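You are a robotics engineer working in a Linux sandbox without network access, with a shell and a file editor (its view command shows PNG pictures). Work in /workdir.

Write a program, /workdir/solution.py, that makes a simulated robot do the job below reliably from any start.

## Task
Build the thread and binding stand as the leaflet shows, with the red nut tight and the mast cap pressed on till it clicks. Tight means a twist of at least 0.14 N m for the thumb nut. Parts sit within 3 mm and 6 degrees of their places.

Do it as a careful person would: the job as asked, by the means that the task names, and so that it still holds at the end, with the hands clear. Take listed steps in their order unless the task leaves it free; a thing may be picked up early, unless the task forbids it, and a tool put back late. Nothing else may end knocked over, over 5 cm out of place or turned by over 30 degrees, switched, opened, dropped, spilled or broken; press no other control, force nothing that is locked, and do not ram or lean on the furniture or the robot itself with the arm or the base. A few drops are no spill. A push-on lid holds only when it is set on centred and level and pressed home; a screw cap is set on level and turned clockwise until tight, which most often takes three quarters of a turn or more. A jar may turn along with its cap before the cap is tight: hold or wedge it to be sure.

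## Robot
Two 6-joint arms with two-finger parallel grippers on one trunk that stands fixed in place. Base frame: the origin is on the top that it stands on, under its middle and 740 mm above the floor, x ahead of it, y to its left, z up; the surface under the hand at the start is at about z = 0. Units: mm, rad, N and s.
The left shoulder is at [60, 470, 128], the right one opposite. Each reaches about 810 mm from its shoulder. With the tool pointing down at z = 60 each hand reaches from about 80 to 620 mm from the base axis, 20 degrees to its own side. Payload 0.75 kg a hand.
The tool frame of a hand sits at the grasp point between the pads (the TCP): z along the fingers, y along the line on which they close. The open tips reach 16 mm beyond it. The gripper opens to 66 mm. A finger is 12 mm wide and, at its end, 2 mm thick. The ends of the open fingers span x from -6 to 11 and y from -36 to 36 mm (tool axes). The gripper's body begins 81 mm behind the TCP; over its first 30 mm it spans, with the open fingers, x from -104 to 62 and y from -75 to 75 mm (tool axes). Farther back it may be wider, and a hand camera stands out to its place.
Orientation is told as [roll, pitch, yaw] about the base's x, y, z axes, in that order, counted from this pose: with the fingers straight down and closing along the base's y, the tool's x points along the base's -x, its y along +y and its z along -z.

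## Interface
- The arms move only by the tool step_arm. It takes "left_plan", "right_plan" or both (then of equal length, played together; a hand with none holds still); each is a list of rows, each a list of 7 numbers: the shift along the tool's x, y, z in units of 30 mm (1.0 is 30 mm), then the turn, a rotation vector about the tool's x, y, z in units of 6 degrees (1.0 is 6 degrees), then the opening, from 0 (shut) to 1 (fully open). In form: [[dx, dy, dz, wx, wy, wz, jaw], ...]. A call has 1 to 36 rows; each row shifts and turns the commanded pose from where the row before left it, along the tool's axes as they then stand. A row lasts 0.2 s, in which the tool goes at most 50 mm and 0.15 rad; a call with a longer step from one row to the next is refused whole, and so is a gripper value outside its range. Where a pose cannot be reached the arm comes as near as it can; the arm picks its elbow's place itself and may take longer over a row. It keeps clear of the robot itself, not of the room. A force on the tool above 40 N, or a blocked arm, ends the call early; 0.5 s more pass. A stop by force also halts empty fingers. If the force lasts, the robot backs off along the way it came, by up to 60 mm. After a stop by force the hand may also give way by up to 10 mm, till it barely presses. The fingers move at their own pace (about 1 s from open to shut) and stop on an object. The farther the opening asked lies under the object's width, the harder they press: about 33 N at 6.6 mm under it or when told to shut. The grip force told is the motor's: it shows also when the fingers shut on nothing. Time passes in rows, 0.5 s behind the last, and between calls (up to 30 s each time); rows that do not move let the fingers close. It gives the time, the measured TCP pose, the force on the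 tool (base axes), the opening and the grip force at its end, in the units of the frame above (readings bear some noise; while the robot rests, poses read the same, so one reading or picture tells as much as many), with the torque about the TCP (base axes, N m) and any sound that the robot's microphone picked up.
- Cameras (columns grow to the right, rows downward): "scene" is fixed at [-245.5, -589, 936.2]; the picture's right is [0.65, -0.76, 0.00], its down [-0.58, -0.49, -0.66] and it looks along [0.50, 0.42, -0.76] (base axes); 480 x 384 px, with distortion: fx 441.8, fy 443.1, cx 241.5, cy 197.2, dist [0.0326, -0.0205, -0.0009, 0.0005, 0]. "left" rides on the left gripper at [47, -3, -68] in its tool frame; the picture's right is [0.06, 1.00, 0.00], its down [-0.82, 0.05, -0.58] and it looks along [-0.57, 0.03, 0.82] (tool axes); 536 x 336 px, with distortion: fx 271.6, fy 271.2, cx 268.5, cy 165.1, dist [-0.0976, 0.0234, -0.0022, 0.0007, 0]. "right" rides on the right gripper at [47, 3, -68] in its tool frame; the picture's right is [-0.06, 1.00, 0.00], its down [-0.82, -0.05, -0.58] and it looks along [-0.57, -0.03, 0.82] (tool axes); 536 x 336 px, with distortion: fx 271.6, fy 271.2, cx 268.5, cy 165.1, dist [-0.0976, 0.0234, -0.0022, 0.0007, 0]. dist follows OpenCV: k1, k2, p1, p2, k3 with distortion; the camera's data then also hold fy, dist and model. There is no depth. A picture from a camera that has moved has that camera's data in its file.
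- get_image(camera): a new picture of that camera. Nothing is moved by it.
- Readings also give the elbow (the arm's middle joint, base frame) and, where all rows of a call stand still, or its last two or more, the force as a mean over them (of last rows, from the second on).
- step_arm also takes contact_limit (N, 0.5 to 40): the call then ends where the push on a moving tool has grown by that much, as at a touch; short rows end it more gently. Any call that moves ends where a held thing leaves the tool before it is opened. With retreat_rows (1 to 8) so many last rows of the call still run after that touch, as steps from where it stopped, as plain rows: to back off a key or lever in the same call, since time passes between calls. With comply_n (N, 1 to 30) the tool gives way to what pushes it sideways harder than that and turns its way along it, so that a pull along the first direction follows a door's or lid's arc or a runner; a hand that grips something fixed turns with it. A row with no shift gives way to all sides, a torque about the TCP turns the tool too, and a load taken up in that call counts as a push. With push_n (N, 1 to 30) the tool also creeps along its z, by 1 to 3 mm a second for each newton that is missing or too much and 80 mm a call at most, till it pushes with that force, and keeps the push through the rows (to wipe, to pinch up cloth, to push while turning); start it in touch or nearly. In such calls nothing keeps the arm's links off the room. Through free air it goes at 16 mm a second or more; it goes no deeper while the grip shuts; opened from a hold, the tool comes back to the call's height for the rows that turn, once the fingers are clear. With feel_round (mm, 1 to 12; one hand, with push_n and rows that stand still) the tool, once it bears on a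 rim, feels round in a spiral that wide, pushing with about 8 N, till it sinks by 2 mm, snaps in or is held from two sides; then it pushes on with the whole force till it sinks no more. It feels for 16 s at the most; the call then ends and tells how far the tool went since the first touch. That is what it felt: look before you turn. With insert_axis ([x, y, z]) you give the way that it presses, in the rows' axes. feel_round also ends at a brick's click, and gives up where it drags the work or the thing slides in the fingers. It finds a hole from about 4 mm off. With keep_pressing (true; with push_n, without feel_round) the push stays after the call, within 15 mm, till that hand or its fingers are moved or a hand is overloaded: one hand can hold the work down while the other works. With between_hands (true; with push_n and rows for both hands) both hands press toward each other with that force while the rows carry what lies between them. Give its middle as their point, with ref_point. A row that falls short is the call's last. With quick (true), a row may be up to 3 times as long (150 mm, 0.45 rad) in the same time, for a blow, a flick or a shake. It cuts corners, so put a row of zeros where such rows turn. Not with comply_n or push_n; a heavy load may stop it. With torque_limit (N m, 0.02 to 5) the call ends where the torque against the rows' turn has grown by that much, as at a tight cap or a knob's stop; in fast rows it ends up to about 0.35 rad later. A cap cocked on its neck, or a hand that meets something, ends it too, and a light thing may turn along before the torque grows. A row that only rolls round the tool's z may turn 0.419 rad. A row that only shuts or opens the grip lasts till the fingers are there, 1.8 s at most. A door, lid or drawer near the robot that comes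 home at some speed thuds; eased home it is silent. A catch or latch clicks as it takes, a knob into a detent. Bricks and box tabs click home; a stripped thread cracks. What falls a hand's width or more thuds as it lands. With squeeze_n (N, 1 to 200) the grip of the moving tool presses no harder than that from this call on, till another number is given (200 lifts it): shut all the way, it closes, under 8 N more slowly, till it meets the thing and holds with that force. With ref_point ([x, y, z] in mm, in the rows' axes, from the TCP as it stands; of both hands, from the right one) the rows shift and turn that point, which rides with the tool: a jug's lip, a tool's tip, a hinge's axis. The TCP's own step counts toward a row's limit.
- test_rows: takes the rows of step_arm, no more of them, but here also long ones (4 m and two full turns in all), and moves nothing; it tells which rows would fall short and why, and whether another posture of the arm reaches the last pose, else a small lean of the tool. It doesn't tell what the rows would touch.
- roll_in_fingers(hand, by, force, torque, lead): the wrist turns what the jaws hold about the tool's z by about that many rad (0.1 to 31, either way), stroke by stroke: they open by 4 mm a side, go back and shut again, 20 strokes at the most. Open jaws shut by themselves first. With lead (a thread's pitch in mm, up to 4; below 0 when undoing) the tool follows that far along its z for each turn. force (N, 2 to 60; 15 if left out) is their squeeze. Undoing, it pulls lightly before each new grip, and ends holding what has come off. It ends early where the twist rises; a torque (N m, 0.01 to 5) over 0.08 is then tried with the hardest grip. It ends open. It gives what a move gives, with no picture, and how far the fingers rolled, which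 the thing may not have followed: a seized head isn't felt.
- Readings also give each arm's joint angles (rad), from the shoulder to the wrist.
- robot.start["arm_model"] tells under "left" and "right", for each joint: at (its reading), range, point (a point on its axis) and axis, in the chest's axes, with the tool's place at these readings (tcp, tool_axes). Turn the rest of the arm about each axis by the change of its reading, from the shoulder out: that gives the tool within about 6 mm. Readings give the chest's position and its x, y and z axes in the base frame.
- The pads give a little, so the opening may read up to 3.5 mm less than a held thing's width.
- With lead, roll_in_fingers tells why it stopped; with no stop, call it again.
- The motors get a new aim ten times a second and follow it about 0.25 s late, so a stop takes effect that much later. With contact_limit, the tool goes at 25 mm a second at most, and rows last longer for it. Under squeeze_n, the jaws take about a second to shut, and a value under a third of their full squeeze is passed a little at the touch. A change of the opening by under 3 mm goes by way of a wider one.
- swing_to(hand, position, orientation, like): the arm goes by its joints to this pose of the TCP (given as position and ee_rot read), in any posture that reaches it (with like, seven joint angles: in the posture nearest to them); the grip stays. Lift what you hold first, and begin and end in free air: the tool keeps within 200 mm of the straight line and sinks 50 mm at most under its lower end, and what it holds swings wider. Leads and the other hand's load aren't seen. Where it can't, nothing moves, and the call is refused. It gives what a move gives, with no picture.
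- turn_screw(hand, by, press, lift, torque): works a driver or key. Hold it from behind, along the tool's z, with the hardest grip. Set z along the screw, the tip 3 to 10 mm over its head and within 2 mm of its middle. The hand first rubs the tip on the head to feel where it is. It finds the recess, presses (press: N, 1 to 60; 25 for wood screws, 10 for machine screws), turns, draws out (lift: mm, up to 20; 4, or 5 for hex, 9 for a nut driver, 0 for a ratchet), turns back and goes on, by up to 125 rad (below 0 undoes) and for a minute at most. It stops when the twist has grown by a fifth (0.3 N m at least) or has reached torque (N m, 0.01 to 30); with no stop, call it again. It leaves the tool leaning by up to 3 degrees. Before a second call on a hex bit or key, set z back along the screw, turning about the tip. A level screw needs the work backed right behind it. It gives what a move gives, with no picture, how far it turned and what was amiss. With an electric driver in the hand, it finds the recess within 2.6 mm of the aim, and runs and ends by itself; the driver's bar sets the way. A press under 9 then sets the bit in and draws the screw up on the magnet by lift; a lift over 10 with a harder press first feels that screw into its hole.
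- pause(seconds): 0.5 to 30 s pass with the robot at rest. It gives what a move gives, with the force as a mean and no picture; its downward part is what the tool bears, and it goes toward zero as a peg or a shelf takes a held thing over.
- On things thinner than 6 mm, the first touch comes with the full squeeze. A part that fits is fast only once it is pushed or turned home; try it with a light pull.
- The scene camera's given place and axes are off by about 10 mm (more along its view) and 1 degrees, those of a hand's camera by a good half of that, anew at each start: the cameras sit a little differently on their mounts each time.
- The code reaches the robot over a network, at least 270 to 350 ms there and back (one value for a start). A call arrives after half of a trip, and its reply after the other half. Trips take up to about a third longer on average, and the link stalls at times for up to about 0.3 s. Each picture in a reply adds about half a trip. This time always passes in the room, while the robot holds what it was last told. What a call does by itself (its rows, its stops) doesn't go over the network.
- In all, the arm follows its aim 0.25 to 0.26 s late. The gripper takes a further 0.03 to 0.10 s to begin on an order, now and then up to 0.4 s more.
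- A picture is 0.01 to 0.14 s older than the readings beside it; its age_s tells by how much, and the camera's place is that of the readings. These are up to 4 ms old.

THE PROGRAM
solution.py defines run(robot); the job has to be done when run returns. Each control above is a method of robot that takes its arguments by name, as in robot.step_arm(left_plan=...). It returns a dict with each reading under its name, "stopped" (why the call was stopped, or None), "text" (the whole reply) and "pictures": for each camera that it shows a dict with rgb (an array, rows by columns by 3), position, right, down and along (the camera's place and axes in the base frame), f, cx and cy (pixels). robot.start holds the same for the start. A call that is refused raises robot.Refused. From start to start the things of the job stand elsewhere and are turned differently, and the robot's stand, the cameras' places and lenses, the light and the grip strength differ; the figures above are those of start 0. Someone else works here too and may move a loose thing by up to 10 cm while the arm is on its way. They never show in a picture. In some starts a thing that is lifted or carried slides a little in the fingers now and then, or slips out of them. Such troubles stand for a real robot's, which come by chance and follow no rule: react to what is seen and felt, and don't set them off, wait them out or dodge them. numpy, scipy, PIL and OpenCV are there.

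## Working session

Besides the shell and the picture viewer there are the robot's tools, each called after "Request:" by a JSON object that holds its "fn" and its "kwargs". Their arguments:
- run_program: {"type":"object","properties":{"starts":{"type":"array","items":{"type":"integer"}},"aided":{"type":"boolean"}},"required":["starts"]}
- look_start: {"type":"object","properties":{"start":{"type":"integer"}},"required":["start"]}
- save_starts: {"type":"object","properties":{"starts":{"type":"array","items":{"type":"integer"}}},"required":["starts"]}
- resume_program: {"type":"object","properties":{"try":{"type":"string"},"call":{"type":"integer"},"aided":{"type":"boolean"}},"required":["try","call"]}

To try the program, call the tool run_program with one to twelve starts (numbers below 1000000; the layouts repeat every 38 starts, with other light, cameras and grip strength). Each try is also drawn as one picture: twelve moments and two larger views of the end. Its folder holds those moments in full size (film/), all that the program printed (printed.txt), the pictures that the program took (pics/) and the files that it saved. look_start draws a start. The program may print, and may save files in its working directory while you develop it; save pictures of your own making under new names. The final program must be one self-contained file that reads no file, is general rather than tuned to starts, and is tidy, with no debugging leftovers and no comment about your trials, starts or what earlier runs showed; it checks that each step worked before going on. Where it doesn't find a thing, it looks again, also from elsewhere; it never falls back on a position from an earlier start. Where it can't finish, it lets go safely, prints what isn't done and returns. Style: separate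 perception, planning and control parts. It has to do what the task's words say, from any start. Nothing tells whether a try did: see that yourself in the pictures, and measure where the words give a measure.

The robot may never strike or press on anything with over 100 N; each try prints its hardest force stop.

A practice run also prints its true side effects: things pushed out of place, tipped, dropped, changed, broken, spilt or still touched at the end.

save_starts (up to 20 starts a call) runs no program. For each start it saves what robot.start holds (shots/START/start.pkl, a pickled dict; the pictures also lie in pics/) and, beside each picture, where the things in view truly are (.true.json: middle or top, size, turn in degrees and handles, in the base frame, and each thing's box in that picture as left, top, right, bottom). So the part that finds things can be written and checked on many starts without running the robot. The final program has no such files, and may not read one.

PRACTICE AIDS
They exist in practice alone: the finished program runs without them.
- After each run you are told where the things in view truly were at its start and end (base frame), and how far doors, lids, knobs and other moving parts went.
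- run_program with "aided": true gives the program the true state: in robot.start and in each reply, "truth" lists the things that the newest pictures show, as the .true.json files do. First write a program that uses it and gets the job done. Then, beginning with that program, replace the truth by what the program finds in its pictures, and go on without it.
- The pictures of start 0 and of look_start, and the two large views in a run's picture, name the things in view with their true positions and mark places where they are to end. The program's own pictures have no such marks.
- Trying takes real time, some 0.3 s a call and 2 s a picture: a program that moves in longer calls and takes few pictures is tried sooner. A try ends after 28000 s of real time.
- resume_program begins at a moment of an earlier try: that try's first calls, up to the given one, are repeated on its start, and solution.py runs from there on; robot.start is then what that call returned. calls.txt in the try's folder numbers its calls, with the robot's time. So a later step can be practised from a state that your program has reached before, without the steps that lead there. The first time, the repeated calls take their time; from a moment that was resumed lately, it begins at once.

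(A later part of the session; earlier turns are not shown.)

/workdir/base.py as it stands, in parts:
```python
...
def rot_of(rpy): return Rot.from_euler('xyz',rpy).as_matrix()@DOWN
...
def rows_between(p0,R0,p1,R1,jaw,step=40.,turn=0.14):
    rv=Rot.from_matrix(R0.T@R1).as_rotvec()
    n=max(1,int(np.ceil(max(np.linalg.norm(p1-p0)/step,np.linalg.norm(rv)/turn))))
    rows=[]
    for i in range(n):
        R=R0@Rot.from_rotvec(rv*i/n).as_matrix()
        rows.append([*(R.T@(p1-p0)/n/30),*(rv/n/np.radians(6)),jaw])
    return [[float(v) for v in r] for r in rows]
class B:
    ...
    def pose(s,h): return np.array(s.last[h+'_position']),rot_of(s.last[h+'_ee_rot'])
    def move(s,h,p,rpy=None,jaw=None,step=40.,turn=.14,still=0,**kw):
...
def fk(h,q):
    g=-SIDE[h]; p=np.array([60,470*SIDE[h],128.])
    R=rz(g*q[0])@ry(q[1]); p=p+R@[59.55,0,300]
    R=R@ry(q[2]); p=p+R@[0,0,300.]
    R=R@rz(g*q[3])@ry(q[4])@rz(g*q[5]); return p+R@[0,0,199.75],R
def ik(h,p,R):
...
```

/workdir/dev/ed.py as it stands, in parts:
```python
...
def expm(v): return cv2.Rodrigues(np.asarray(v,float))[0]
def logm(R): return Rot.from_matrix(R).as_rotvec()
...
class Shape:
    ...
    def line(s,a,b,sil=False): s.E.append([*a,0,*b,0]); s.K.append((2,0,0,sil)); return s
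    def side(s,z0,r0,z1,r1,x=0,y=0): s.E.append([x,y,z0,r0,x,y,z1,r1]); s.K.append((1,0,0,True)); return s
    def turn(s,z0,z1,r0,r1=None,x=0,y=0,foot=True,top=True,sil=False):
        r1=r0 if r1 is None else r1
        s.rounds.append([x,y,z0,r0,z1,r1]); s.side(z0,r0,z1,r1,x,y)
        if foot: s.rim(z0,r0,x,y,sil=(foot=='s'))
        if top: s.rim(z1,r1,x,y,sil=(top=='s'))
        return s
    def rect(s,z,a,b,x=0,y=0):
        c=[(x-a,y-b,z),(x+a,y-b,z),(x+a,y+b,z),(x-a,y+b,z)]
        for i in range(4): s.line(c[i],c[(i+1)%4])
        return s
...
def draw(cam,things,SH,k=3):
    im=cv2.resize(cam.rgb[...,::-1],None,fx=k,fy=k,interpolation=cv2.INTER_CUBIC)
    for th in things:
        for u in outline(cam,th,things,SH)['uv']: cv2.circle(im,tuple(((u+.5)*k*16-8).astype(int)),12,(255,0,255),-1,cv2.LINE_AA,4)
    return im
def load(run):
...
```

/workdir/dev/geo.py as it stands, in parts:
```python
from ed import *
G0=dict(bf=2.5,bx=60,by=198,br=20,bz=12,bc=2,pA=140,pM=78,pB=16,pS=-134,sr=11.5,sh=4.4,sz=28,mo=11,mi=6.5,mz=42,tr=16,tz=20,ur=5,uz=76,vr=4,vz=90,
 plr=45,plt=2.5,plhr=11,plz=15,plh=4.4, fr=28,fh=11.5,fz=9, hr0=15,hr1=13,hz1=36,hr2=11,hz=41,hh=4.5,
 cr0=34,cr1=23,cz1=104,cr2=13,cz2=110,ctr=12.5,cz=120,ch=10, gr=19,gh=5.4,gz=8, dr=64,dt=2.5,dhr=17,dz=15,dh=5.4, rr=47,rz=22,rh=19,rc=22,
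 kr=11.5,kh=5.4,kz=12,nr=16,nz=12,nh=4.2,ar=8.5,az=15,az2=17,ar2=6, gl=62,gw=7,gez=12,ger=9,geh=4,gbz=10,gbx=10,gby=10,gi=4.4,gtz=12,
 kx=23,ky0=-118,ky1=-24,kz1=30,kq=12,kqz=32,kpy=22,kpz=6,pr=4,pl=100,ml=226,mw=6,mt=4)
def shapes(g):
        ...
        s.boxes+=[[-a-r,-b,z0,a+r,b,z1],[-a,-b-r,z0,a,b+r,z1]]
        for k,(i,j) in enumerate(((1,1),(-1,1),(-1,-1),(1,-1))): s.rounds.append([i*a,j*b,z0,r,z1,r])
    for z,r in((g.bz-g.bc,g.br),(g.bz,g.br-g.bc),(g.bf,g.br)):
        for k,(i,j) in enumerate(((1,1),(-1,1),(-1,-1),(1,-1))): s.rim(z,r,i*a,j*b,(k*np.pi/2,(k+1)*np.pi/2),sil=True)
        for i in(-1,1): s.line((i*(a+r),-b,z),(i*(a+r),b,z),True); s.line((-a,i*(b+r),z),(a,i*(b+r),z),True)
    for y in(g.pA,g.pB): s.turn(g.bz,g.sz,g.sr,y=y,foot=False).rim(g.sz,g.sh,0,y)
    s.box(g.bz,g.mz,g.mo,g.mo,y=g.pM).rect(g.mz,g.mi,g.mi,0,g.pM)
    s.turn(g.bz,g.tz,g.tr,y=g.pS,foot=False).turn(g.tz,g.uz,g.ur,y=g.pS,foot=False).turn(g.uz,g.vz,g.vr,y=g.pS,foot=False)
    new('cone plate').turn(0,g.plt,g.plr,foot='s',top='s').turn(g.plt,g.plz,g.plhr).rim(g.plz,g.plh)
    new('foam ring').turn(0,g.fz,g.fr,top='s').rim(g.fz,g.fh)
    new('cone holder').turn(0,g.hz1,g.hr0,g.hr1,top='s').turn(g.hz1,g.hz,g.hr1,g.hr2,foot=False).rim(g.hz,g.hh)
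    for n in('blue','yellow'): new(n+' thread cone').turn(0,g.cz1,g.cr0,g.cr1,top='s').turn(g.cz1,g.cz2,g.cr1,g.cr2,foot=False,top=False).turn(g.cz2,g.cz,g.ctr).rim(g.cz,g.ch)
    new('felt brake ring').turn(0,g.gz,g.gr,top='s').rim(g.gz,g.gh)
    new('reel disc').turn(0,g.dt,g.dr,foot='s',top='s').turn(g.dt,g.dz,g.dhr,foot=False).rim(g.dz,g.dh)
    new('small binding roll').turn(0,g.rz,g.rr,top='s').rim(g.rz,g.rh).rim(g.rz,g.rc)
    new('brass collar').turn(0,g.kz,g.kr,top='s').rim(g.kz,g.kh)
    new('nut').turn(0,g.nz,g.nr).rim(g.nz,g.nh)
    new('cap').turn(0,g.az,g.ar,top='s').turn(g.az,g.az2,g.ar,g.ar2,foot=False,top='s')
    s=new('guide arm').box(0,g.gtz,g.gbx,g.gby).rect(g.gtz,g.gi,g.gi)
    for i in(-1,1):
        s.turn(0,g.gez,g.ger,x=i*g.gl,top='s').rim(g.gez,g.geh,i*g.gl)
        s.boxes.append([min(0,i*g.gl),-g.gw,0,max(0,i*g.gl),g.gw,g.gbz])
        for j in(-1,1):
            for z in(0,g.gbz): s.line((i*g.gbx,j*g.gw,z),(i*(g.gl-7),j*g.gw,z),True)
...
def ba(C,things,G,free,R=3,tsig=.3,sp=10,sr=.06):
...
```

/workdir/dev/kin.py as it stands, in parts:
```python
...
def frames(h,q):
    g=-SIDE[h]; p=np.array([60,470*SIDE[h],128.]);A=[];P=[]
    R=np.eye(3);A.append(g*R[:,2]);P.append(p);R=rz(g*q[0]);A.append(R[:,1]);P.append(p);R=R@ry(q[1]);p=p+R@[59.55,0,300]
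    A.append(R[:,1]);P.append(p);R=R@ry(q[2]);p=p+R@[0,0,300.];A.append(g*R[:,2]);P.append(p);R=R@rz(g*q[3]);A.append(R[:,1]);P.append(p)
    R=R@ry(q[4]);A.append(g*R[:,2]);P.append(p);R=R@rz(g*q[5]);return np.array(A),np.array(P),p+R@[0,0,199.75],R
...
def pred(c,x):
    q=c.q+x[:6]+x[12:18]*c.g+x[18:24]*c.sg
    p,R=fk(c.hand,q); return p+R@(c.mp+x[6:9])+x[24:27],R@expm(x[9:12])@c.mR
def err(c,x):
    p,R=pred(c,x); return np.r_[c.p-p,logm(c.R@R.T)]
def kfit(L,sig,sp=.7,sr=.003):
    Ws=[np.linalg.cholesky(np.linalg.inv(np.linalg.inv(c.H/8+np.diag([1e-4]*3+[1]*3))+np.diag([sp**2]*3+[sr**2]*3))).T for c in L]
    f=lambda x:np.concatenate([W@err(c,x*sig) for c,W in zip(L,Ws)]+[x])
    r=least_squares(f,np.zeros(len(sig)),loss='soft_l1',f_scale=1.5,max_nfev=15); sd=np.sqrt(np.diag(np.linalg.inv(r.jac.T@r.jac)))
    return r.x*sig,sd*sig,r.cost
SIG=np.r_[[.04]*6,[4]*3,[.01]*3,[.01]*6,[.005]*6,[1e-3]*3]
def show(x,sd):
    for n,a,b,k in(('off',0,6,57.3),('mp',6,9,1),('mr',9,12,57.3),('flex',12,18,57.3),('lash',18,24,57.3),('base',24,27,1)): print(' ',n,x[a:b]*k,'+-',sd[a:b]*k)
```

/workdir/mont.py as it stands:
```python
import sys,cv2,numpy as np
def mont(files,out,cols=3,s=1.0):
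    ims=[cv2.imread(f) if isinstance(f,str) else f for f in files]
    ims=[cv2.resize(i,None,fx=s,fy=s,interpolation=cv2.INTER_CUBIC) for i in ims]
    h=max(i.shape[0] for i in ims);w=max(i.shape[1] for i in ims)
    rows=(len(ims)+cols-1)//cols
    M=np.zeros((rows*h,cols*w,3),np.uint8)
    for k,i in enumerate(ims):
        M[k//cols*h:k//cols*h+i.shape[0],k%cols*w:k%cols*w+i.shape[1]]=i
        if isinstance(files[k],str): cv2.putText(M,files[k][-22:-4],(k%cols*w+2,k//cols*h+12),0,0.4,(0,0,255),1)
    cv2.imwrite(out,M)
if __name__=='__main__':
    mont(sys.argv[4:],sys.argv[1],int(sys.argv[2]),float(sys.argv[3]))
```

View /workdir/v/a.png

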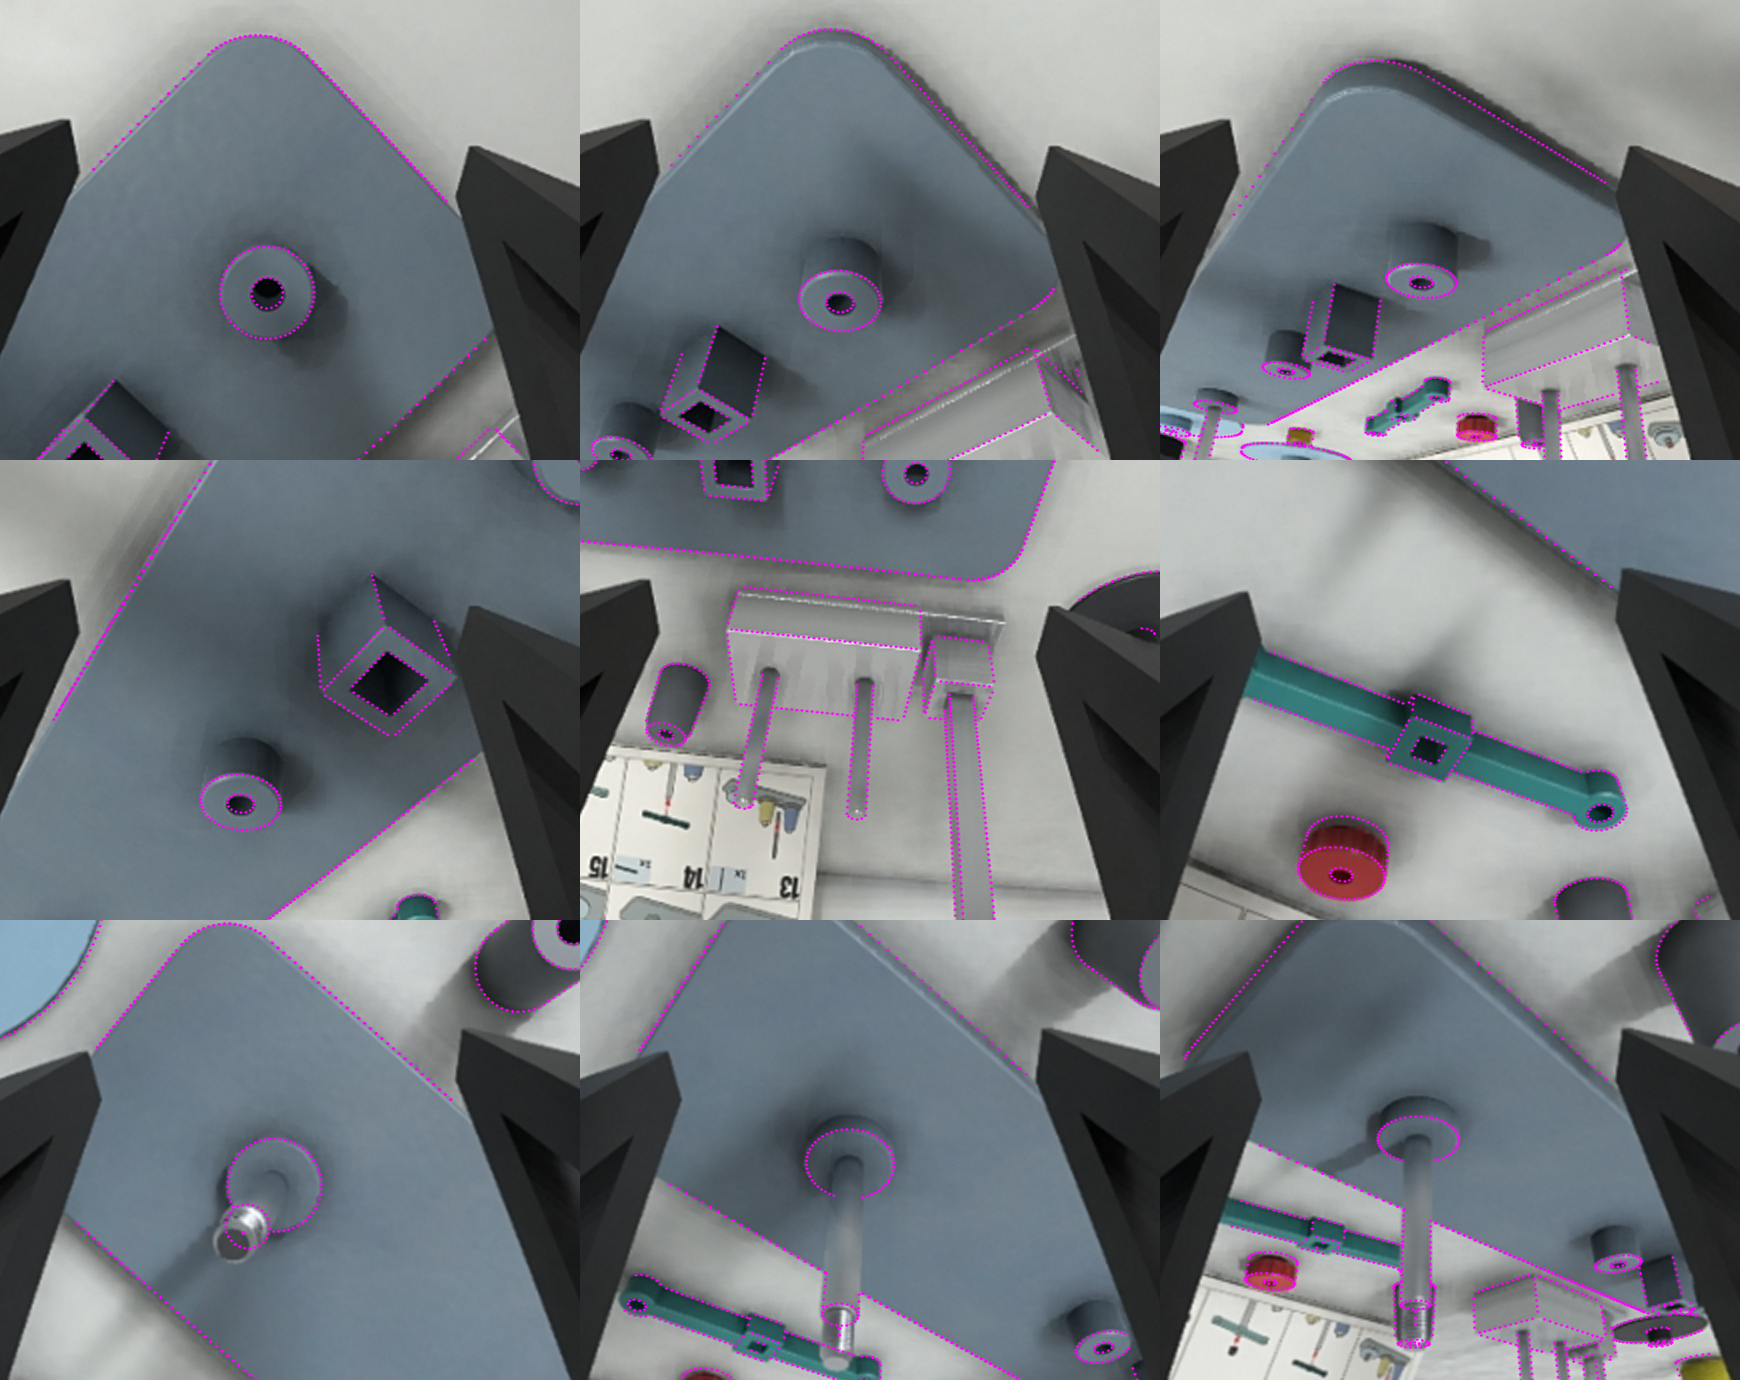

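```bash
cd /workdir && python3 - <<'E'
s=open('dev/ed.py').read()
s=s.replace("s.K.append((1,0,0,True))","s.K.append((1,0,0,False))")
s=s.replace("""    def rect(s""","""    def soft(s,z0,z1,r,c,x=0,y=0,top='s'):
        s.turn(z0,z0+c,r-c,r,x,y,'s','s'); s.turn(z0+c,z1-c,r,r,x,y,False,'s'); s.turn(z1-c,z1,r,r-c,x,y,False,top); return s
    def rect(s""")
open('dev/ed.py','w').write(s)
s=open('dev/geo.py').read()
s=s.replace(".turn(0,g.plt,g.plr,foot='s',top='s')",".soft(g.plf,g.plt,g.plr,.3)").replace(".turn(0,g.fz,g.fr,top='s')",".soft(0,g.fz,g.fr,g.fc)").replace(".turn(0,g.gz,g.gr,top='s')",".soft(0,g.gz,g.gr,g.gc)")
s=s.replace(".turn(0,g.dt,g.dr,foot='s',top='s')",".soft(g.df,g.dt,g.dr,.3)").replace(".turn(0,g.rz,g.rr,top='s')",".soft(0,g.rz,g.rr,g.rcc)").replace(".turn(0,g.kz,g.kr,top='s')",".soft(0,g.kz,g.kr,g.kc)")
s=s.replace("G0=dict(","G0=dict(plf=0,df=0,fc=.6,gc=.6,rcc=.6,kc=.6,")
open('dev/geo.py','w').write(s)
E
cat > t.py <<'E'
import sys; sys.path.insert(0,'dev')
from kin import *
from mont import mont
C,T,G=pickle.load(open('dev/ba2.pkl','rb')); G={**G0,**G}
G.update(plr=46,dr=65,rr=48,gr=20,kr=12,dt=3,dh=5.3,rh=19.5,rc=22.5,vz=98,vr=4,ur=5,uz=83,tr=15,tz=24,bc=.8,ctr=12,ch=10,cz2=108,cr2=16,cz1=102,cr1=24,cr0=34,gtz=12,gez=12,gbz=11,nr=16,nz=14)
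fix='plz fz hz cz gz dz rz kz pl pr mw plr dr rr gr kr ctr rh cr2 cz2 vr ur bc gtz ml mt'.split()
for c in C: c.p0=c.tp+c.tR@c.mp; c.R0=c.tR@c.mR
for R in(4,4,3,3): r=ba(C,T,G,[k for k in G if k not in fix],R)
for rnd in range(2):
  for h in('left','right'):
    L=[c for c in C[1:] if c.hand==h]
    x,sd,cost=kfit(L,SIG); print(h,cost,len(L)); show(x,sd)
    for c in C:
        if c.hand==h: c.p0,c.R0=pred(c,x); c.x=x
  for R in((4,3,3,2),(3,2,2,2))[rnd]: r=ba(C,T,G,[k for k in G if k not in fix],R,sp=1,sr=.005)
  print(r)
print({k:round(float(v),1) for k,v in G.items() if k not in fix})
for t in T[-6:]: print(t.kind,t.p,np.degrees(logm(t.R)))
print(np.round([c.res for c in C],2))
for i,c in enumerate(C[27:],27): e=err(c,c.x); print(i,e[:3].round(1),np.degrees(e[3:]).round(1),c.q.round(1))
pickle.dump((C,T,G),open('dev/ba3.pkl','wb'))
SH=shapes(G)
mont([draw(C[i],T,SH,2)[0:560,150:950] for i in(32,33,35,52,21,24)],'v/a.png',3,.8)
E
time python3 t.py
```

```text
left 38.05768976842604 26
  off [-0.06 -0.17  0.36  0.91 -0.4   2.31] +- [0.07 0.17 0.41 0.08 0.17 0.58]
  mp [-0.3   4.53  3.84] +- [0.43 0.63 0.64]
  mr [ 0.6  -0.68 -0.19] +- [0.1  0.12 0.58]
  flex [-0.    0.03 -0.08 -0.3  -0.07  0.  ] +- [0.57 0.02 0.12 0.5  0.32 0.57]
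  lash [0.02 0.05 0.11 0.04 0.11 0.02] +- [0.03 0.04 0.04 0.04 0.05 0.05]
  base [-0.  0. -0.] +- [0. 0. 0.]
right 177.15749778342195 43
  off [ 0.07 -0.73  0.65 -1.09 -2.96  1.53] +- [0.09 0.22 0.42 0.13 0.34 0.57]
  mp [ 3.24  8.03 -5.68] +- [0.87 0.78 0.79]
  mr [-0.23  1.19  0.01] +- [0.13 0.31 0.56]
  flex [-0.    0.05 -0.    0.06 -0.14  0.01] +- [0.57 0.02 0.13 0.56 0.34 0.57]
  lash [ 0.01  0.06  0.04 -0.03  0.02  0.04] +- [0.03 0.05 0.05 0.04 0.05 0.05]
  base [-0.  0.  0.] +- [0. 0. 0.]
0.20431186258727166
left 31.54488089350761 26
  off [-0.06 -0.18  0.43  0.89 -0.44  2.3 ] +- [0.06 0.16 0.4  0.08 0.16 0.58]
  mp [-0.39  4.53  3.84] +- [0.4  0.61 0.6 ]
  mr [ 0.6  -0.66 -0.18] +- [0.09 0.11 0.58]
  flex [-0.    0.02 -0.09 -0.3  -0.05  0.  ] +- [0.57 0.02 0.12 0.5  0.31 0.57]
  lash [0.02 0.05 0.11 0.05 0.11 0.04] +- [0.03 0.03 0.03 0.04 0.04 0.05]
  base [-0.  0. -0.] +- [0. 0. 0.]
right 147.44958119471715 43
  off [ 0.15 -0.68  0.7  -1.09 -3.06  1.56] +- [0.08 0.2  0.42 0.12 0.31 0.57]
  mp [ 3.44  7.41 -5.46] +- [0.8  0.75 0.76]
  mr [-0.21  1.25  0.01] +- [0.12 0.29 0.56]
  flex [ 0.    0.04 -0.02  0.07 -0.16  0.01] +- [0.57 0.02 0.13 0.56 0.33 0.57]
  lash [ 0.01  0.06  0.04 -0.02  0.02  0.03] +- [0.03 0.04 0.05 0.04 0.05 0.05]
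  base [-0.  0. -0.] +- [0. 0. 0.]
0.18862767517249712
{'plf': 0.4, 'df': 0.5, 'fc': 0.5, 'gc': 0.9, 'rcc': 1.4, 'kc': 0.9, 'bf': 3.8, 'bx': 57.6, 'by': 197.6, 'br': 20.3, 'bz': 14.7, 'pA': 144.8, 'pM': 82.8, 'pB': 20.7, 'pS': -122.6, 'sr': 11.8, 'sh': 4.0, 'sz': 32.1, 'mo': 10.9, 'mi': 6.4, 'mz': 42.8, 'tr': 14.6, 'tz': 23.6, 'uz': 85.2, 'vz': 96.7, 'plt': 2.8, 'plhr': 10.9, 'plh': 4.3, 'fr': 28.8, 'fh': 11.7, 'hr0': 15.3, 'hr1': 13.1, 'hz1': 34.8, 'hr2': 11.0, 'hh': 4.3, 'cr0': 35.0, 'cr1': 24.6, 'cz1': 101.6, 'ch': 8.9, 'gh': 5.3, 'dt': 3.8, 'dhr': 17.8, 'dh': 5.1, 'rc': 22.6, 'kh': 5.3, 'nr': 15.8, 'nz': 14.8, 'nh': 3.9, 'ar': 8.7, 'az': 11.6, 'az2': 14.7, 'ar2': 7.3, 'gl': 62.1, 'gw': 4.7, 'gez': 11.8, 'ger': 8.5, 'geh': 4.2, 'gbz': 11.6, 'gbx': 9.7, 'gby': 9.8, 'gi': 4.4, 'kx': 28.2, 'ky0': -115.8, 'ky1': -23.9, 'kz1': 31.5, 'kq': 14.7, 'kqz': 38.4, 'kpy': 22.0, 'kpz': 7.1}
square mast [405.22 137.55   6.  ] [ -0.04  -0.02 -89.85]
base [289.82 -48.     0.02] [0.   0.   0.05]
nut [ 483.77 -119.48    0.05] [ -0.    -0.   179.47]
cap [191.01 -89.71   0.01] [  0.     0.   -46.54]
guide arm [ 417.68 -126.63   -0.04] [  0.     0.   100.09]
rack [405.37 137.39   0.1 ] [-0.   -0.   -0.41]
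[0.22 0.11 0.15 0.11 0.08 0.11 0.1  0.17 0.17 0.16 0.18 0.18 0.16 0.22 0.22 0.24 0.14 0.16 0.16 0.15 0.15 0.13 0.13 0.21 0.24 0.22 0.15 0.14 0.1  0.11 0.16 0.21 0.48 0.3  0.21 0.12 0.15 0.13 0.12
 0.37 0.36 0.35 0.41 0.23 0.24 0.29 0.22 0.2  0.22 0.2  0.25 0.38 0.2  0.25 0.22 0.24 0.18 0.24 0.23 0.17 0.21 0.18 0.15 0.2  0.21 0.15 0.21 0.24 0.19 0.22]
27 [-1.  -1.9  0. ] [-0.1 -0.1 -0.1] [-0.3  0.1  1.8 -0.1  1.5 -0.3]
28 [-0.6 -1.7 -0.5] [-0.3  0.2 -0.1] [-0.3  0.5  1.6 -0.1  1.6 -0.2]
29 [-1.5 -2.4  0.8] [-0.  -0.1 -0.2] [-0.4  0.1  2.1 -0.   1.  -0.4]
30 [-1.2 -1.9  0.4] [-0.  -0.  -0.1] [-0.3  0.1  1.9 -0.1  1.5 -0.3]
31 [-0.5 -1.7 -1.1] [-0.5  0.3 -0.1] [0.2 0.1 1.7 0.  1.6 0.1]
32 [-2.6 -2.3 -2.4] [-0.3 -0.2  0.1] [0.1 0.6 1.3 0.1 1.8 0.1]
33 [-2.4 -2.3 -1.3] [-0.5 -0.2  0. ] [ 0.2  0.1  2.  -0.   1.1  0.2]
34 [-0.8 -1.2  0.1] [-0.4  0.2 -0.1] [0.1 0.1 1.7 0.  1.6 0.1]
35 [-1.9 -2.1 -0.1] [-0.2  0.3 -0.2] [-0.1 -0.4  2.2 -0.   1.6 -0.1]
36 [-0.8 -2.4 -1.2] [-0.2  0.5  0. ] [-0.1  0.   2.1 -0.   1.6 -0.1]
37 [-1.6 -2.   0.6] [-0.1  0.1 -0.4] [-0.1 -0.6  2.5  0.   1.2 -0.1]
38 [-1.1 -2.1  1.3] [-0.2  0.2 -0.1] [-0.1 -0.4  2.3 -0.   1.6 -0.1]
39 [ 0.4 -0.7 -0.5] [-0.2  0.1  0.1] [0.5 0.2 1.7 0.  1.5 0.1]
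40 [-0.8 -0.4 -0.5] [-0.3  0.2 -0. ] [0.5 0.6 1.4 0.1 1.7 0.1]
41 [ 0.3 -1.4 -0.6] [-0.2  0.1 -0. ] [ 0.5  0.1  2.  -0.   1.   0.2]
42 [-1.4 -0.5 -0.5] [-0.3  0.1 -0. ] [0.5 0.2 1.7 0.  1.5 0.1]
43 [0.8 0.2 0.3] [ 0. -0.  0.] [0.8 0.5 1.3 0.  1.7 0.1]
44 [-0.1  0.1  0.6] [0.1 0.1 0.1] [0.8 1.  0.6 0.  2.2 0.1]
45 [ 0.4 -0.8 -0. ] [0.2 0.2 0.2] [ 0.8  0.4  1.6 -0.   1.2  0.1]
46 [0.1 0.2 1.1] [-0.1  0.3 -0.1] [0.8 0.5 1.3 0.  1.7 0.1]
47 [0.3 0.3 0.2] [ 0.2 -0.1  0.1] [ 0.7  0.7  0.8 -0.   1.9  0. ]
48 [-0.2  0.2  0.2] [0.3 0.1 0. ] [ 0.7  0.6  1.3 -0.   1.3  0. ]
49 [ 0.1 -0.1  0.7] [0.  0.1 0. ] [ 0.7  0.7  0.8 -0.   1.9  0. ]
50 [ 0.  -0.1 -1.1] [-0.1  0.1  0.1] [1.  0.1 1.7 0.  1.6 0.2]
51 [-0.1  0.2 -0.5] [0.1 0.  0. ] [0.9 0.4 1.5 0.1 1.8 0.1]
52 [-0.   0.3 -0.8] [ 0.1 -0.2 -0.2] [ 1.  -0.   2.1 -0.   1.1  0.2]
53 [0.5 0.5 1. ] [-0.1  0.1 -0. ] [1.  0.  1.8 0.  1.6 0.2]
54 [-0.4  0.2 -0. ] [-0.1 -0.2  0.1] [ 1.  -0.3  2.4 -0.1  0.7  0.2]
55 [-0.4  1.2  0.3] [0.  0.1 0. ] [1.  0.  1.8 0.  1.6 0.1]
56 [-0.3  2.2 -0.2] [ 0.1  0.2 -0. ] [ 1.2 -0.   1.9 -0.   1.6 -0. ]
57 [-0.8  2.4 -1. ] [0.1 0.1 0. ] [ 1.2  0.4  1.6 -0.   1.7 -0. ]
58 [-0.5  2.2  1.1] [ 0.   0.3 -0.1] [ 1.2 -0.1  2.2 -0.   1.1 -0. ]
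59 [-0.5  2.2  0.3] [0.2 0.2 0.1] [ 1.2 -0.   1.9 -0.   1.6 -0. ]
60 [0.1 0.8 0.9] [ 0.5 -0.2  0.1] [ 1.3 -0.4  2.5 -0.2  0.7  0.4]
61 [-0.1  2.3  0.4] [-0.   0.3  0.1] [ 1.2 -0.1  1.9 -0.   1.6 -0. ]
62 [-0.5  2.8  1. ] [0.4 0.2 0.1] [1.3 0.2 1.7 0.  1.5 0.1]
63 [-1.3  2.   0.2] [0.5 0.1 0.1] [1.3 0.6 1.4 0.  1.8 0.1]
64 [-1.   2.6  0.4] [ 0.3  0.  -0.1] [ 1.3  0.1  2.  -0.   1.   0.1]
65 [-0.6  2.1  1.2] [0.2 0.2 0.1] [ 1.3  0.2  1.7 -0.   1.5  0.1]
66 [0.4 1.  0. ] [0.1 0.4 0.1] [ 1.  -0.7  2.5 -0.   1.6 -0.1]
67 [-0.1  1.8 -0.7] [ 0.2 -0.   0.1] [ 1.  -0.1  2.4 -0.   1.4 -0. ]
68 [-0.2  1.9 -0. ] [0.  0.2 0.1] [ 1.  -0.5  2.6 -0.   1.3 -0. ]
69 [0.5 1.4 0.7] [0.3 0.2 0.1] [ 1.  -0.4  2.3 -0.   1.6 -0. ]
real	1m21.414s
user	1m20.604s
sys	0m0.924s
```

View /workdir/v/a.png

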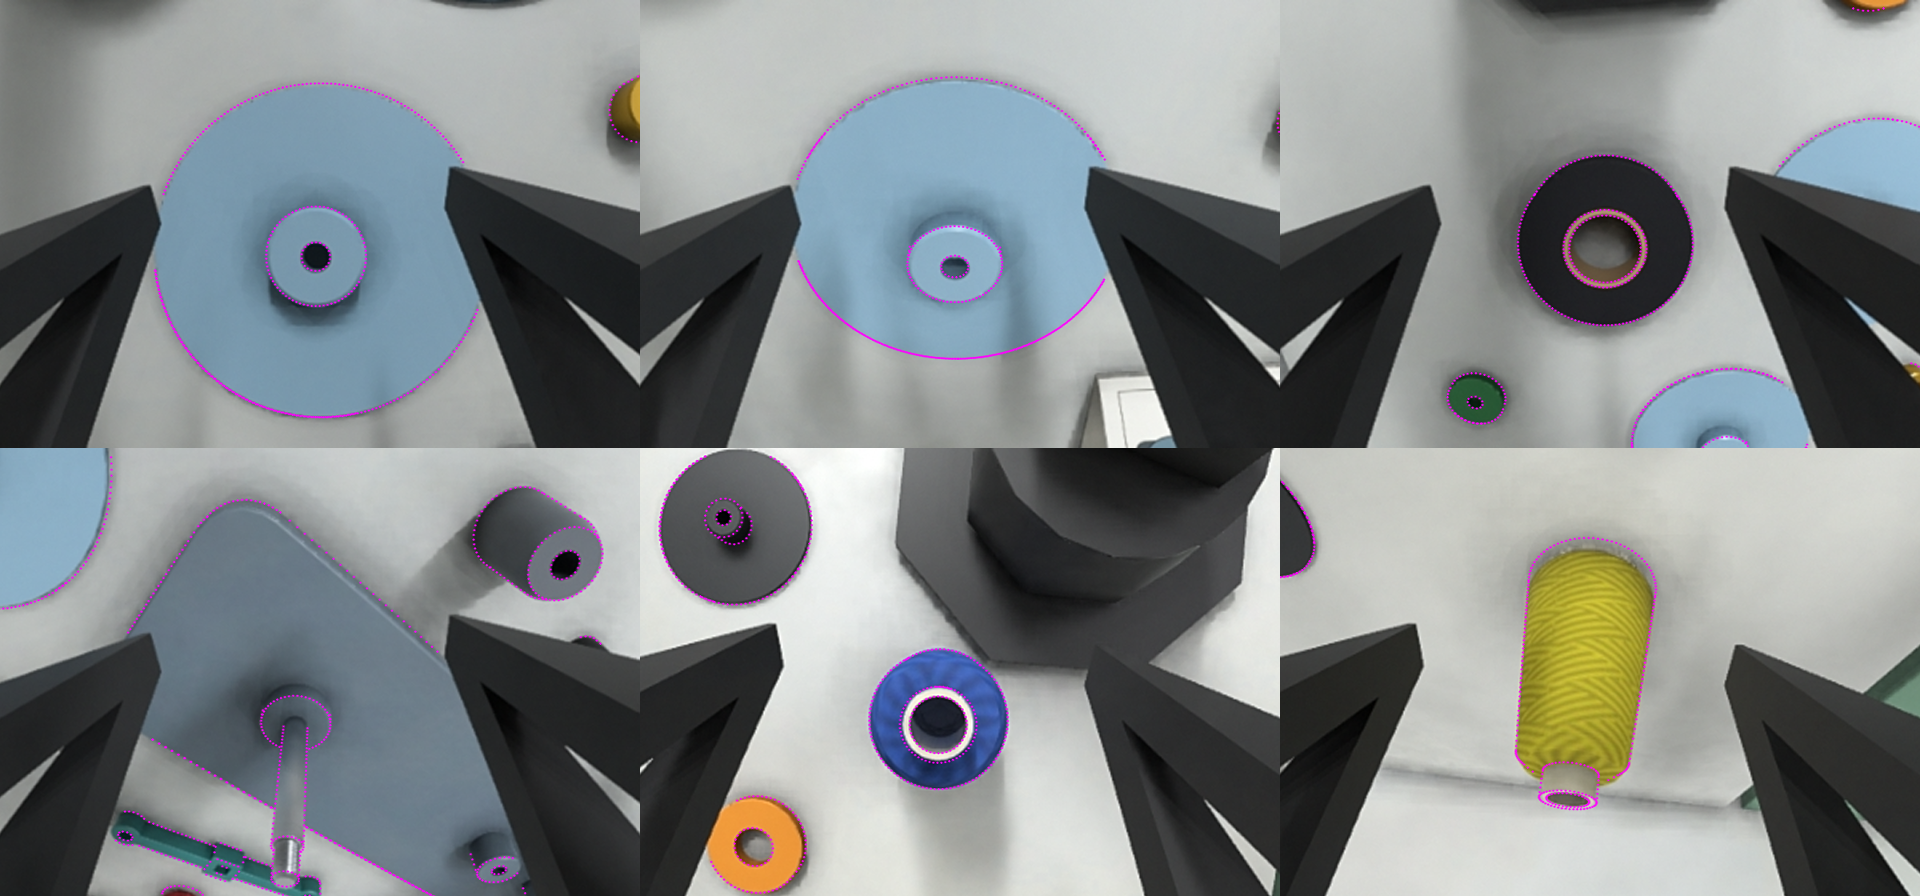

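```bash
cd /workdir && python3 - <<'E'
s=open('dev/geo.py').read()
s=s.replace(".turn(0,g.cz1,g.cr0,g.cr1,top='s')",".turn(g.cz0,g.cz1,g.cr0,g.cr1,top='s')").replace("G0=dict(","G0=dict(cz0=7,")
open('dev/geo.py','w').write(s)
s=open('dev/kin.py').read()
s=s.replace("""    p,R=fk(c.hand,q); return p+R@(c.mp+x[6:9])+x[24:27],R@expm(x[9:12])@c.mR""",
"""    A,P,p,R=frames(c.hand,q); p=p+x[27]*(P[2]-P[1])/306+x[28]*(P[3]-P[2])/300
    B=expm([x[29],x[30],0]); p=P[0]+B@(p-P[0]); R=B@R@expm(x[31:34])
    return p+R@(c.mp+x[6:9])+x[24:27],R@expm(x[9:12])@c.mR""").replace("[1e-3]*3]","[1e-3]*5,[1e-6]*5]").replace("('base',24,27,1))","('base',24,29,1),('tilt',29,34,57.3))")
open('dev/kin.py','w').write(s)
E
cat > t.py <<'E'
import sys; sys.path.insert(0,'dev')
from kin import *
C,T,G=pickle.load(open('dev/ba3.pkl','rb')); G={**G0,**G}; G.update(cr0=34)
fix='plz fz hz cz gz dz rz kz pl pr mw plr dr rr gr kr ctr rh cr2 cz2 vr ur bc gtz ml mt'.split()
for c in C: c.p0=c.tp+c.tR@c.mp; c.R0=c.tR@c.mR
for R in(4,3,2,2,2): r=ba(C,T,G,[k for k in G if k not in fix],R,sp=30,sr=.2)
print({k:round(float(v),1) for k,v in G.items() if k not in fix})
pickle.dump((C,T,G),open('dev/ba4.pkl','wb'))
for h in('left','right'):
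  for n,sl,v in(('none',slice(0,0),0),('base',slice(24,27),5),('len',slice(27,29),3),('tilt',slice(29,31),.01)):
    L=[c for c in C[1:] if c.hand==h]; S=SIG.copy(); S[sl]=v
    x,sd,cost=kfit(L,S); print(h,n,cost,len(L)); 
    if n=='base':show(x,sd)
    else: print(x[sl])
E
time python3 t.py
```

```text
{'cz0': 10.1, 'plf': 0.3, 'df': 0.4, 'fc': 0.6, 'gc': 0.9, 'rcc': 1.3, 'kc': 0.9, 'bf': 3.9, 'bx': 57.6, 'by': 197.4, 'br': 20.2, 'bz': 14.8, 'pA': 144.6, 'pM': 82.7, 'pB': 20.7, 'pS': -122.4, 'sr': 11.8, 'sh': 4.0, 'sz': 32.1, 'mo': 10.9, 'mi': 6.4, 'mz': 42.8, 'tr': 14.6, 'tz': 23.6, 'uz': 85.6, 'vz': 96.9, 'plt': 2.9, 'plhr': 10.9, 'plh': 4.2, 'fr': 28.9, 'fh': 11.7, 'hr0': 15.3, 'hr1': 13.1, 'hz1': 35.0, 'hr2': 11.0, 'hh': 4.3, 'cr0': 34.1, 'cr1': 24.6, 'cz1': 101.8, 'ch': 8.9, 'gh': 5.3, 'dt': 3.9, 'dhr': 17.9, 'dh': 5.2, 'rc': 22.6, 'kh': 5.3, 'nr': 15.8, 'nz': 14.8, 'nh': 3.9, 'ar': 8.8, 'az': 11.6, 'az2': 14.7, 'ar2': 7.4, 'gl': 62.1, 'gw': 4.7, 'gez': 11.8, 'ger': 8.5, 'geh': 4.2, 'gbz': 11.6, 'gbx': 9.7, 'gby': 9.8, 'gi': 4.4, 'kx': 28.2, 'ky0': -115.7, 'ky1': -23.9, 'kz1': 31.4, 'kq': 14.7, 'kqz': 38.4, 'kpy': 22.0, 'kpz': 7.2}
left none 39.098186087014255 26
[]
left base 21.91690567678389 26
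  off [-0.27  0.15  0.43  0.82 -0.39  2.12] +- [0.08 0.19 0.42 0.08 0.22 0.58]
  mp [-0.42  4.38  2.45] +- [0.43 0.62 0.98]
  mr [ 0.56 -0.57 -0.18] +- [0.09 0.11 0.58]
  flex [ 0.    0.01 -0.21 -0.46 -0.33  0.  ] +- [0.57 0.02 0.13 0.53 0.32 0.57]
  lash [-0.    0.04  0.1   0.06  0.1   0.  ] +- [0.03 0.03 0.03 0.04 0.04 0.05]
  base [-2.7   0.77 -2.05  0.    0.  ] +- [0.48 0.44 1.57 0.   0.  ]
  tilt [-0. -0.  0. -0. -0.] +- [0. 0. 0. 0. 0.]
left len 38.35923919341284 26
[ 0.57 -0.3 ]
left tilt 38.0633385110278 26
[-0. -0.]
right none 193.55246451030416 43
[]
right base 47.94730888514565 43
  off [ 0.18 -0.06  0.32 -0.97 -2.3   1.61] +- [0.07 0.2  0.32 0.11 0.3  0.56]
  mp [-1.35  2.97 -6.42] +- [0.72 0.71 0.94]
  mr [-0.15  0.4   0.05] +- [0.12 0.22 0.56]
  flex [-0.   -0.01  0.01  0.08 -0.83  0.  ] +- [0.57 0.02 0.11 0.56 0.36 0.57]
  lash [0.   0.04 0.1  0.   0.09 0.  ] +- [0.02 0.04 0.04 0.03 0.04 0.04]
  base [-6.55  0.78 -0.47  0.    0.  ] +- [0.31 0.31 1.42 0.   0.  ]
  tilt [ 0.  0. -0.  0.  0.] +- [0. 0. 0. 0. 0.]
right len 193.27204367099102 43
[-0.4   0.24]
right tilt 176.8570369272475 43
[-0.    0.01]
real	1m15.463s
user	1m18.305s
sys	0m0.782s
```

```bash
cd /workdir; cat base.py > solution.py; cat >> solution.py <<'E'
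def run(robot):
    b=B(robot); h='left'; T0=time.time()
    p=np.array([290.,150,150]);R=rot_of([0,0,-.6])
    b.move(h,[290,150,220],R)
    r=robot.swing_to(hand=h,position=p.tolist(),orientation=[0,0,-.6]); print(r['text']); b.last=r; b.cmd[h]=(p,R)
    print(robot.test_rows(left_plan=[[0,0,1,0,0,0,1],[-15,0,0,0,0,0,1],[-1,0,0,0,0,0,1]]))
    q0=ik(h,p,R); D=[]
    def rec(tag,qc):
        L=b.last; D.append((tag,qc,L)); q=np.delete(L[h+'_joint angles'],2)
        print(tag,'t',L['time_s'],(1000*(qc-q0)).round(1),'err',(1000*(q-qc)).round(1),L[h+'_ft_force'],L[h+'_ft_torque'],np.array(L[h+'_position'])-fk(h,qc)[0])
    def go(qc,tag,n=1):
        p1,R1=fk(h,qc); rows=rows_between(*b.cmd[h],p1,R1,1.); b.cmd[h]=(p1,R1)
        b.last=robot.step_arm(left_plan=rows); rec(tag,qc)
    rec('swing',q0)
    for s in(1,2,5,10): b.last=robot.pause(seconds=s); rec('pause',q0)
    for a in [40,0]+list(range(-3,-31,-3))+list(range(-27,13,3)):
        go(q0+a/1000,'all')
    for s in(.5,1,2,5,10): b.last=robot.pause(seconds=s); rec('pause',q0+a/1000)
    for k in range(3):
      go(q0+.05*(-1)**k,'big')
      for s in(.5,1,3):
        t=time.time();r=robot.get_image(camera=h);t=time.time()-t; b.last=robot.pause(seconds=s); rec('pause',q0+.05*(-1)**k); pp,RR=b.pose(h); print('   ',round(t,1),RR.T@(r['pictures'][h]['position']-pp),np.degrees(Rot.from_matrix(RR.T@np.array([r['pictures'][h][k] for k in('right','down','along')]).T).as_rotvec()))
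    pickle.dump(D,open('log.pkl','wb')); print(time.time()-T0)
E
```

```text
(no output)
```

Request:
{"fn": "run_program", "kwargs": {"starts": [0]}}

```text
start 0: the program ran to its end; ended at 104 s after 59 calls; force stops 0; side effects: none; picture: runs/006_start0/film.png
truly, at the start (base frame, mm): spool pin middle [405.0, 90.0, 56.0], turned -90.0 degrees; cone plate middle [97.0, 271.0, 8.0], turned -28.0 degrees; foam ring middle [257.0, 233.0, 5.0], turned 45.0 degrees; cone holder middle [455.0, -18.0, 21.0], turned -1.0 degrees; blue thread cone middle [193.0, 402.0, 60.0], turned -123.0 degrees; spool pin middle [405.0, 42.0, 56.0], turned -90.0 degrees; cone plate middle [384.0, 232.0, 8.0], turned -84.0 degrees; foam ring middle [142.0, -346.0, 5.0], turned -144.0 degrees; cone holder middle [180.0, -156.0, 21.0], turned 46.0 degrees; yellow thread cone middle [412.0, 426.0, 60.0], turned 166.0 degrees; felt brake ring middle [396.0, -587.0, 4.0], turned -97.0 degrees; reel disc middle [290.0, -339.0, 8.0], turned -173.0 degrees; reel disc middle [447.0, -414.0, 8.0], turned 89.0 degrees; small binding roll middle [283.0, -488.0, 11.0], turned -80.0 degrees; brass collar middle [399.0, -286.0, 6.0], turned 160.0 degrees; square mast middle [405.0, 138.0, 129.0], turned -90.0 degrees
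truly, at the end (base frame, mm): spool pin middle [405.0, 90.0, 56.0], turned -90.0 degrees; cone plate middle [97.0, 271.0, 8.0], turned -28.0 degrees; foam ring middle [257.0, 233.0, 5.0], turned 45.0 degrees; cone holder middle [455.0, -18.0, 21.0], turned -1.0 degrees; blue thread cone middle [193.0, 402.0, 60.0], turned -123.0 degrees; spool pin middle [405.0, 42.0, 56.0], turned -90.0 degrees; cone plate middle [384.0, 232.0, 8.0], turned -84.0 degrees; foam ring middle [142.0, -346.0, 5.0], turned -144.0 degrees; cone holder middle [180.0, -156.0, 21.0], turned 46.0 degrees; yellow thread cone middle [412.0, 426.0, 60.0], turned 166.0 degrees; felt brake ring middle [396.0, -587.0, 4.0], turned -97.0 degrees; reel disc middle [290.0, -339.0, 8.0], turned -173.0 degrees; reel disc middle [447.0, -414.0, 8.0], turned 89.0 degrees; small binding roll middle [283.0, -488.0, 11.0], turned -80.0 degrees; brass collar middle [399.0, -286.0, 6.0], turned 160.0 degrees; square mast middle [405.0, 138.0, 129.0], turned -90.0 degrees
. 12. 12. 12.] err [-4.6  4.3  4.5  0.  -0.5 -1.6] [-0.9, 2.8, 0.5] [-0.02, -0.11, -0.02] [ 0.98  1.44 -2.8 ]
pause t 63.9 [12. 12. 12. 12. 12. 12.] err [-3.6  6.3  4.5  0.  -0.5 -1.6] [-0.1, 1.8, 0.5] [-0.05, -0.07, 0.0] [ 0.68  1.44 -3.3 ]
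pause t 74.7 [12. 12. 12. 12. 12. 12.] err [-3.6  7.3  4.5  0.  -0.5  0.4] [-0.6, 1.2, 0.0] [-0.01, -0.04, 0.01] [ 0.28  1.34 -3.8 ]
big t 75.8 [50. 50. 50. 50. 50. 50.] err [-2.6  9.3 -7.5 -6.  -0.5 -6.6] [0.5, 0.3, 1.6] [-0.16, -0.19, -0.04] [ 3.64 -0.7  -1.17]
pause t 77.6 [50. 50. 50. 50. 50. 50.] err [-2.6  9.3 -7.5 -6.  -0.5 -6.6] [0.3, -0.3, 2.3] [-0.17, -0.15, -0.04] [ 3.34 -0.6  -1.87]
    1.5 [ 47.65  -3.69 -69.28] [-28.25 -26.48  83.62]
pause t 79.9 [50. 50. 50. 50. 50. 50.] err [-2.6 11.3 -6.5 -6.  -0.5 -6.6] [-0.5, 0.5, 1.5] [-0.09, -0.13, -0.01] [ 3.04 -0.3  -2.27]
    1.3 [ 47.53  -3.61 -69.34] [-28.21 -26.56  83.59]
pause t 84.2 [50. 50. 50. 50. 50. 50.] err [-2.6 11.3 -6.5 -6.   1.5 -6.6] [0.1, 0.9, 1.1] [-0.09, -0.13, -0.05] [ 2.64 -0.   -2.97]
    1.6 [ 47.55  -3.19 -69.49] [-28.22 -26.49  83.6 ]
big t 85.7 [-50. -50. -50. -50. -50. -50.] err [-0.6 26.3 13.5  3.   7.5 -2.6] [0.1, -1.0, -3.4] [0.13, 0.25, 0.01] [ -2.32   2.27 -15.13]
pause t 87.5 [-50. -50. -50. -50. -50. -50.] err [-0.6 24.3 10.5  1.   7.5 -2.6] [0.6, -0.7, -3.2] [0.1, 0.18, 0.05] [ -2.02   1.77 -13.73]
    2.0 [ 47.68  -3.25 -68.59] [-28.14 -26.3   83.63]
pause t 89.8 [-50. -50. -50. -50. -50. -50.] err [-0.6 24.3 10.5  1.   5.5 -2.6] [1.7, -1.2, -3.2] [0.08, 0.14, -0.03] [ -1.42   1.77 -13.33]
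    1.5 [ 47.62  -3.78 -69.01] [-28.05 -26.23  83.62]
pause t 94.2 [-50. -50. -50. -50. -50. -50.] err [-0.6 22.3  8.5  1.   5.5 -0.6] [0.9, -1.1, -2.8] [0.07, 0.12, 0.0] [ -1.32   1.37 -12.03]
    1.4 [ 47.66  -3.57 -68.57] [-28.04 -26.19  83.75]
big t 95.6 [50. 50. 50. 50. 50. 50.] err [ 0.4 -0.7  7.5 -5.  -8.5 -1.6] [0.4, 0.3, 1.7] [-0.09, -0.12, 0.0] [ 0.44  0.9  -2.17]
pause t 97.5 [50. 50. 50. 50. 50. 50.] err [ 0.4  1.3  9.5 -5.  -8.5 -1.6] [1.0, 0.7, 2.5] [0.0, -0.09, -0.03] [-0.16  1.6  -2.97]
    1.5 [ 47.56  -3.57 -69.19] [-28.22 -26.44  83.59]
pause t 99.8 [50. 50. 50. 50. 50. 50.] err [ 0.4  1.3 11.5 -5.  -8.5 -1.6] [-0.5, 0.1, 1.9] [-0.01, -0.09, 0.0] [-0.36  1.8  -3.47]
    1.4 [ 47.59  -3.45 -69.33] [-28.17 -26.53  83.55]
pause t 104.1 [50. 50. 50. 50. 50. 50.] err [ 0.4  1.3 13.5 -5.  -7.5 -1.6] [-0.1, -0.7, 2.2] [0.02, -0.08, -0.03] [-0.76  2.2  -4.27]
    1.8 [ 47.36  -3.67 -69.84] [-28.17 -26.52  83.56]
112.24875497817993
```

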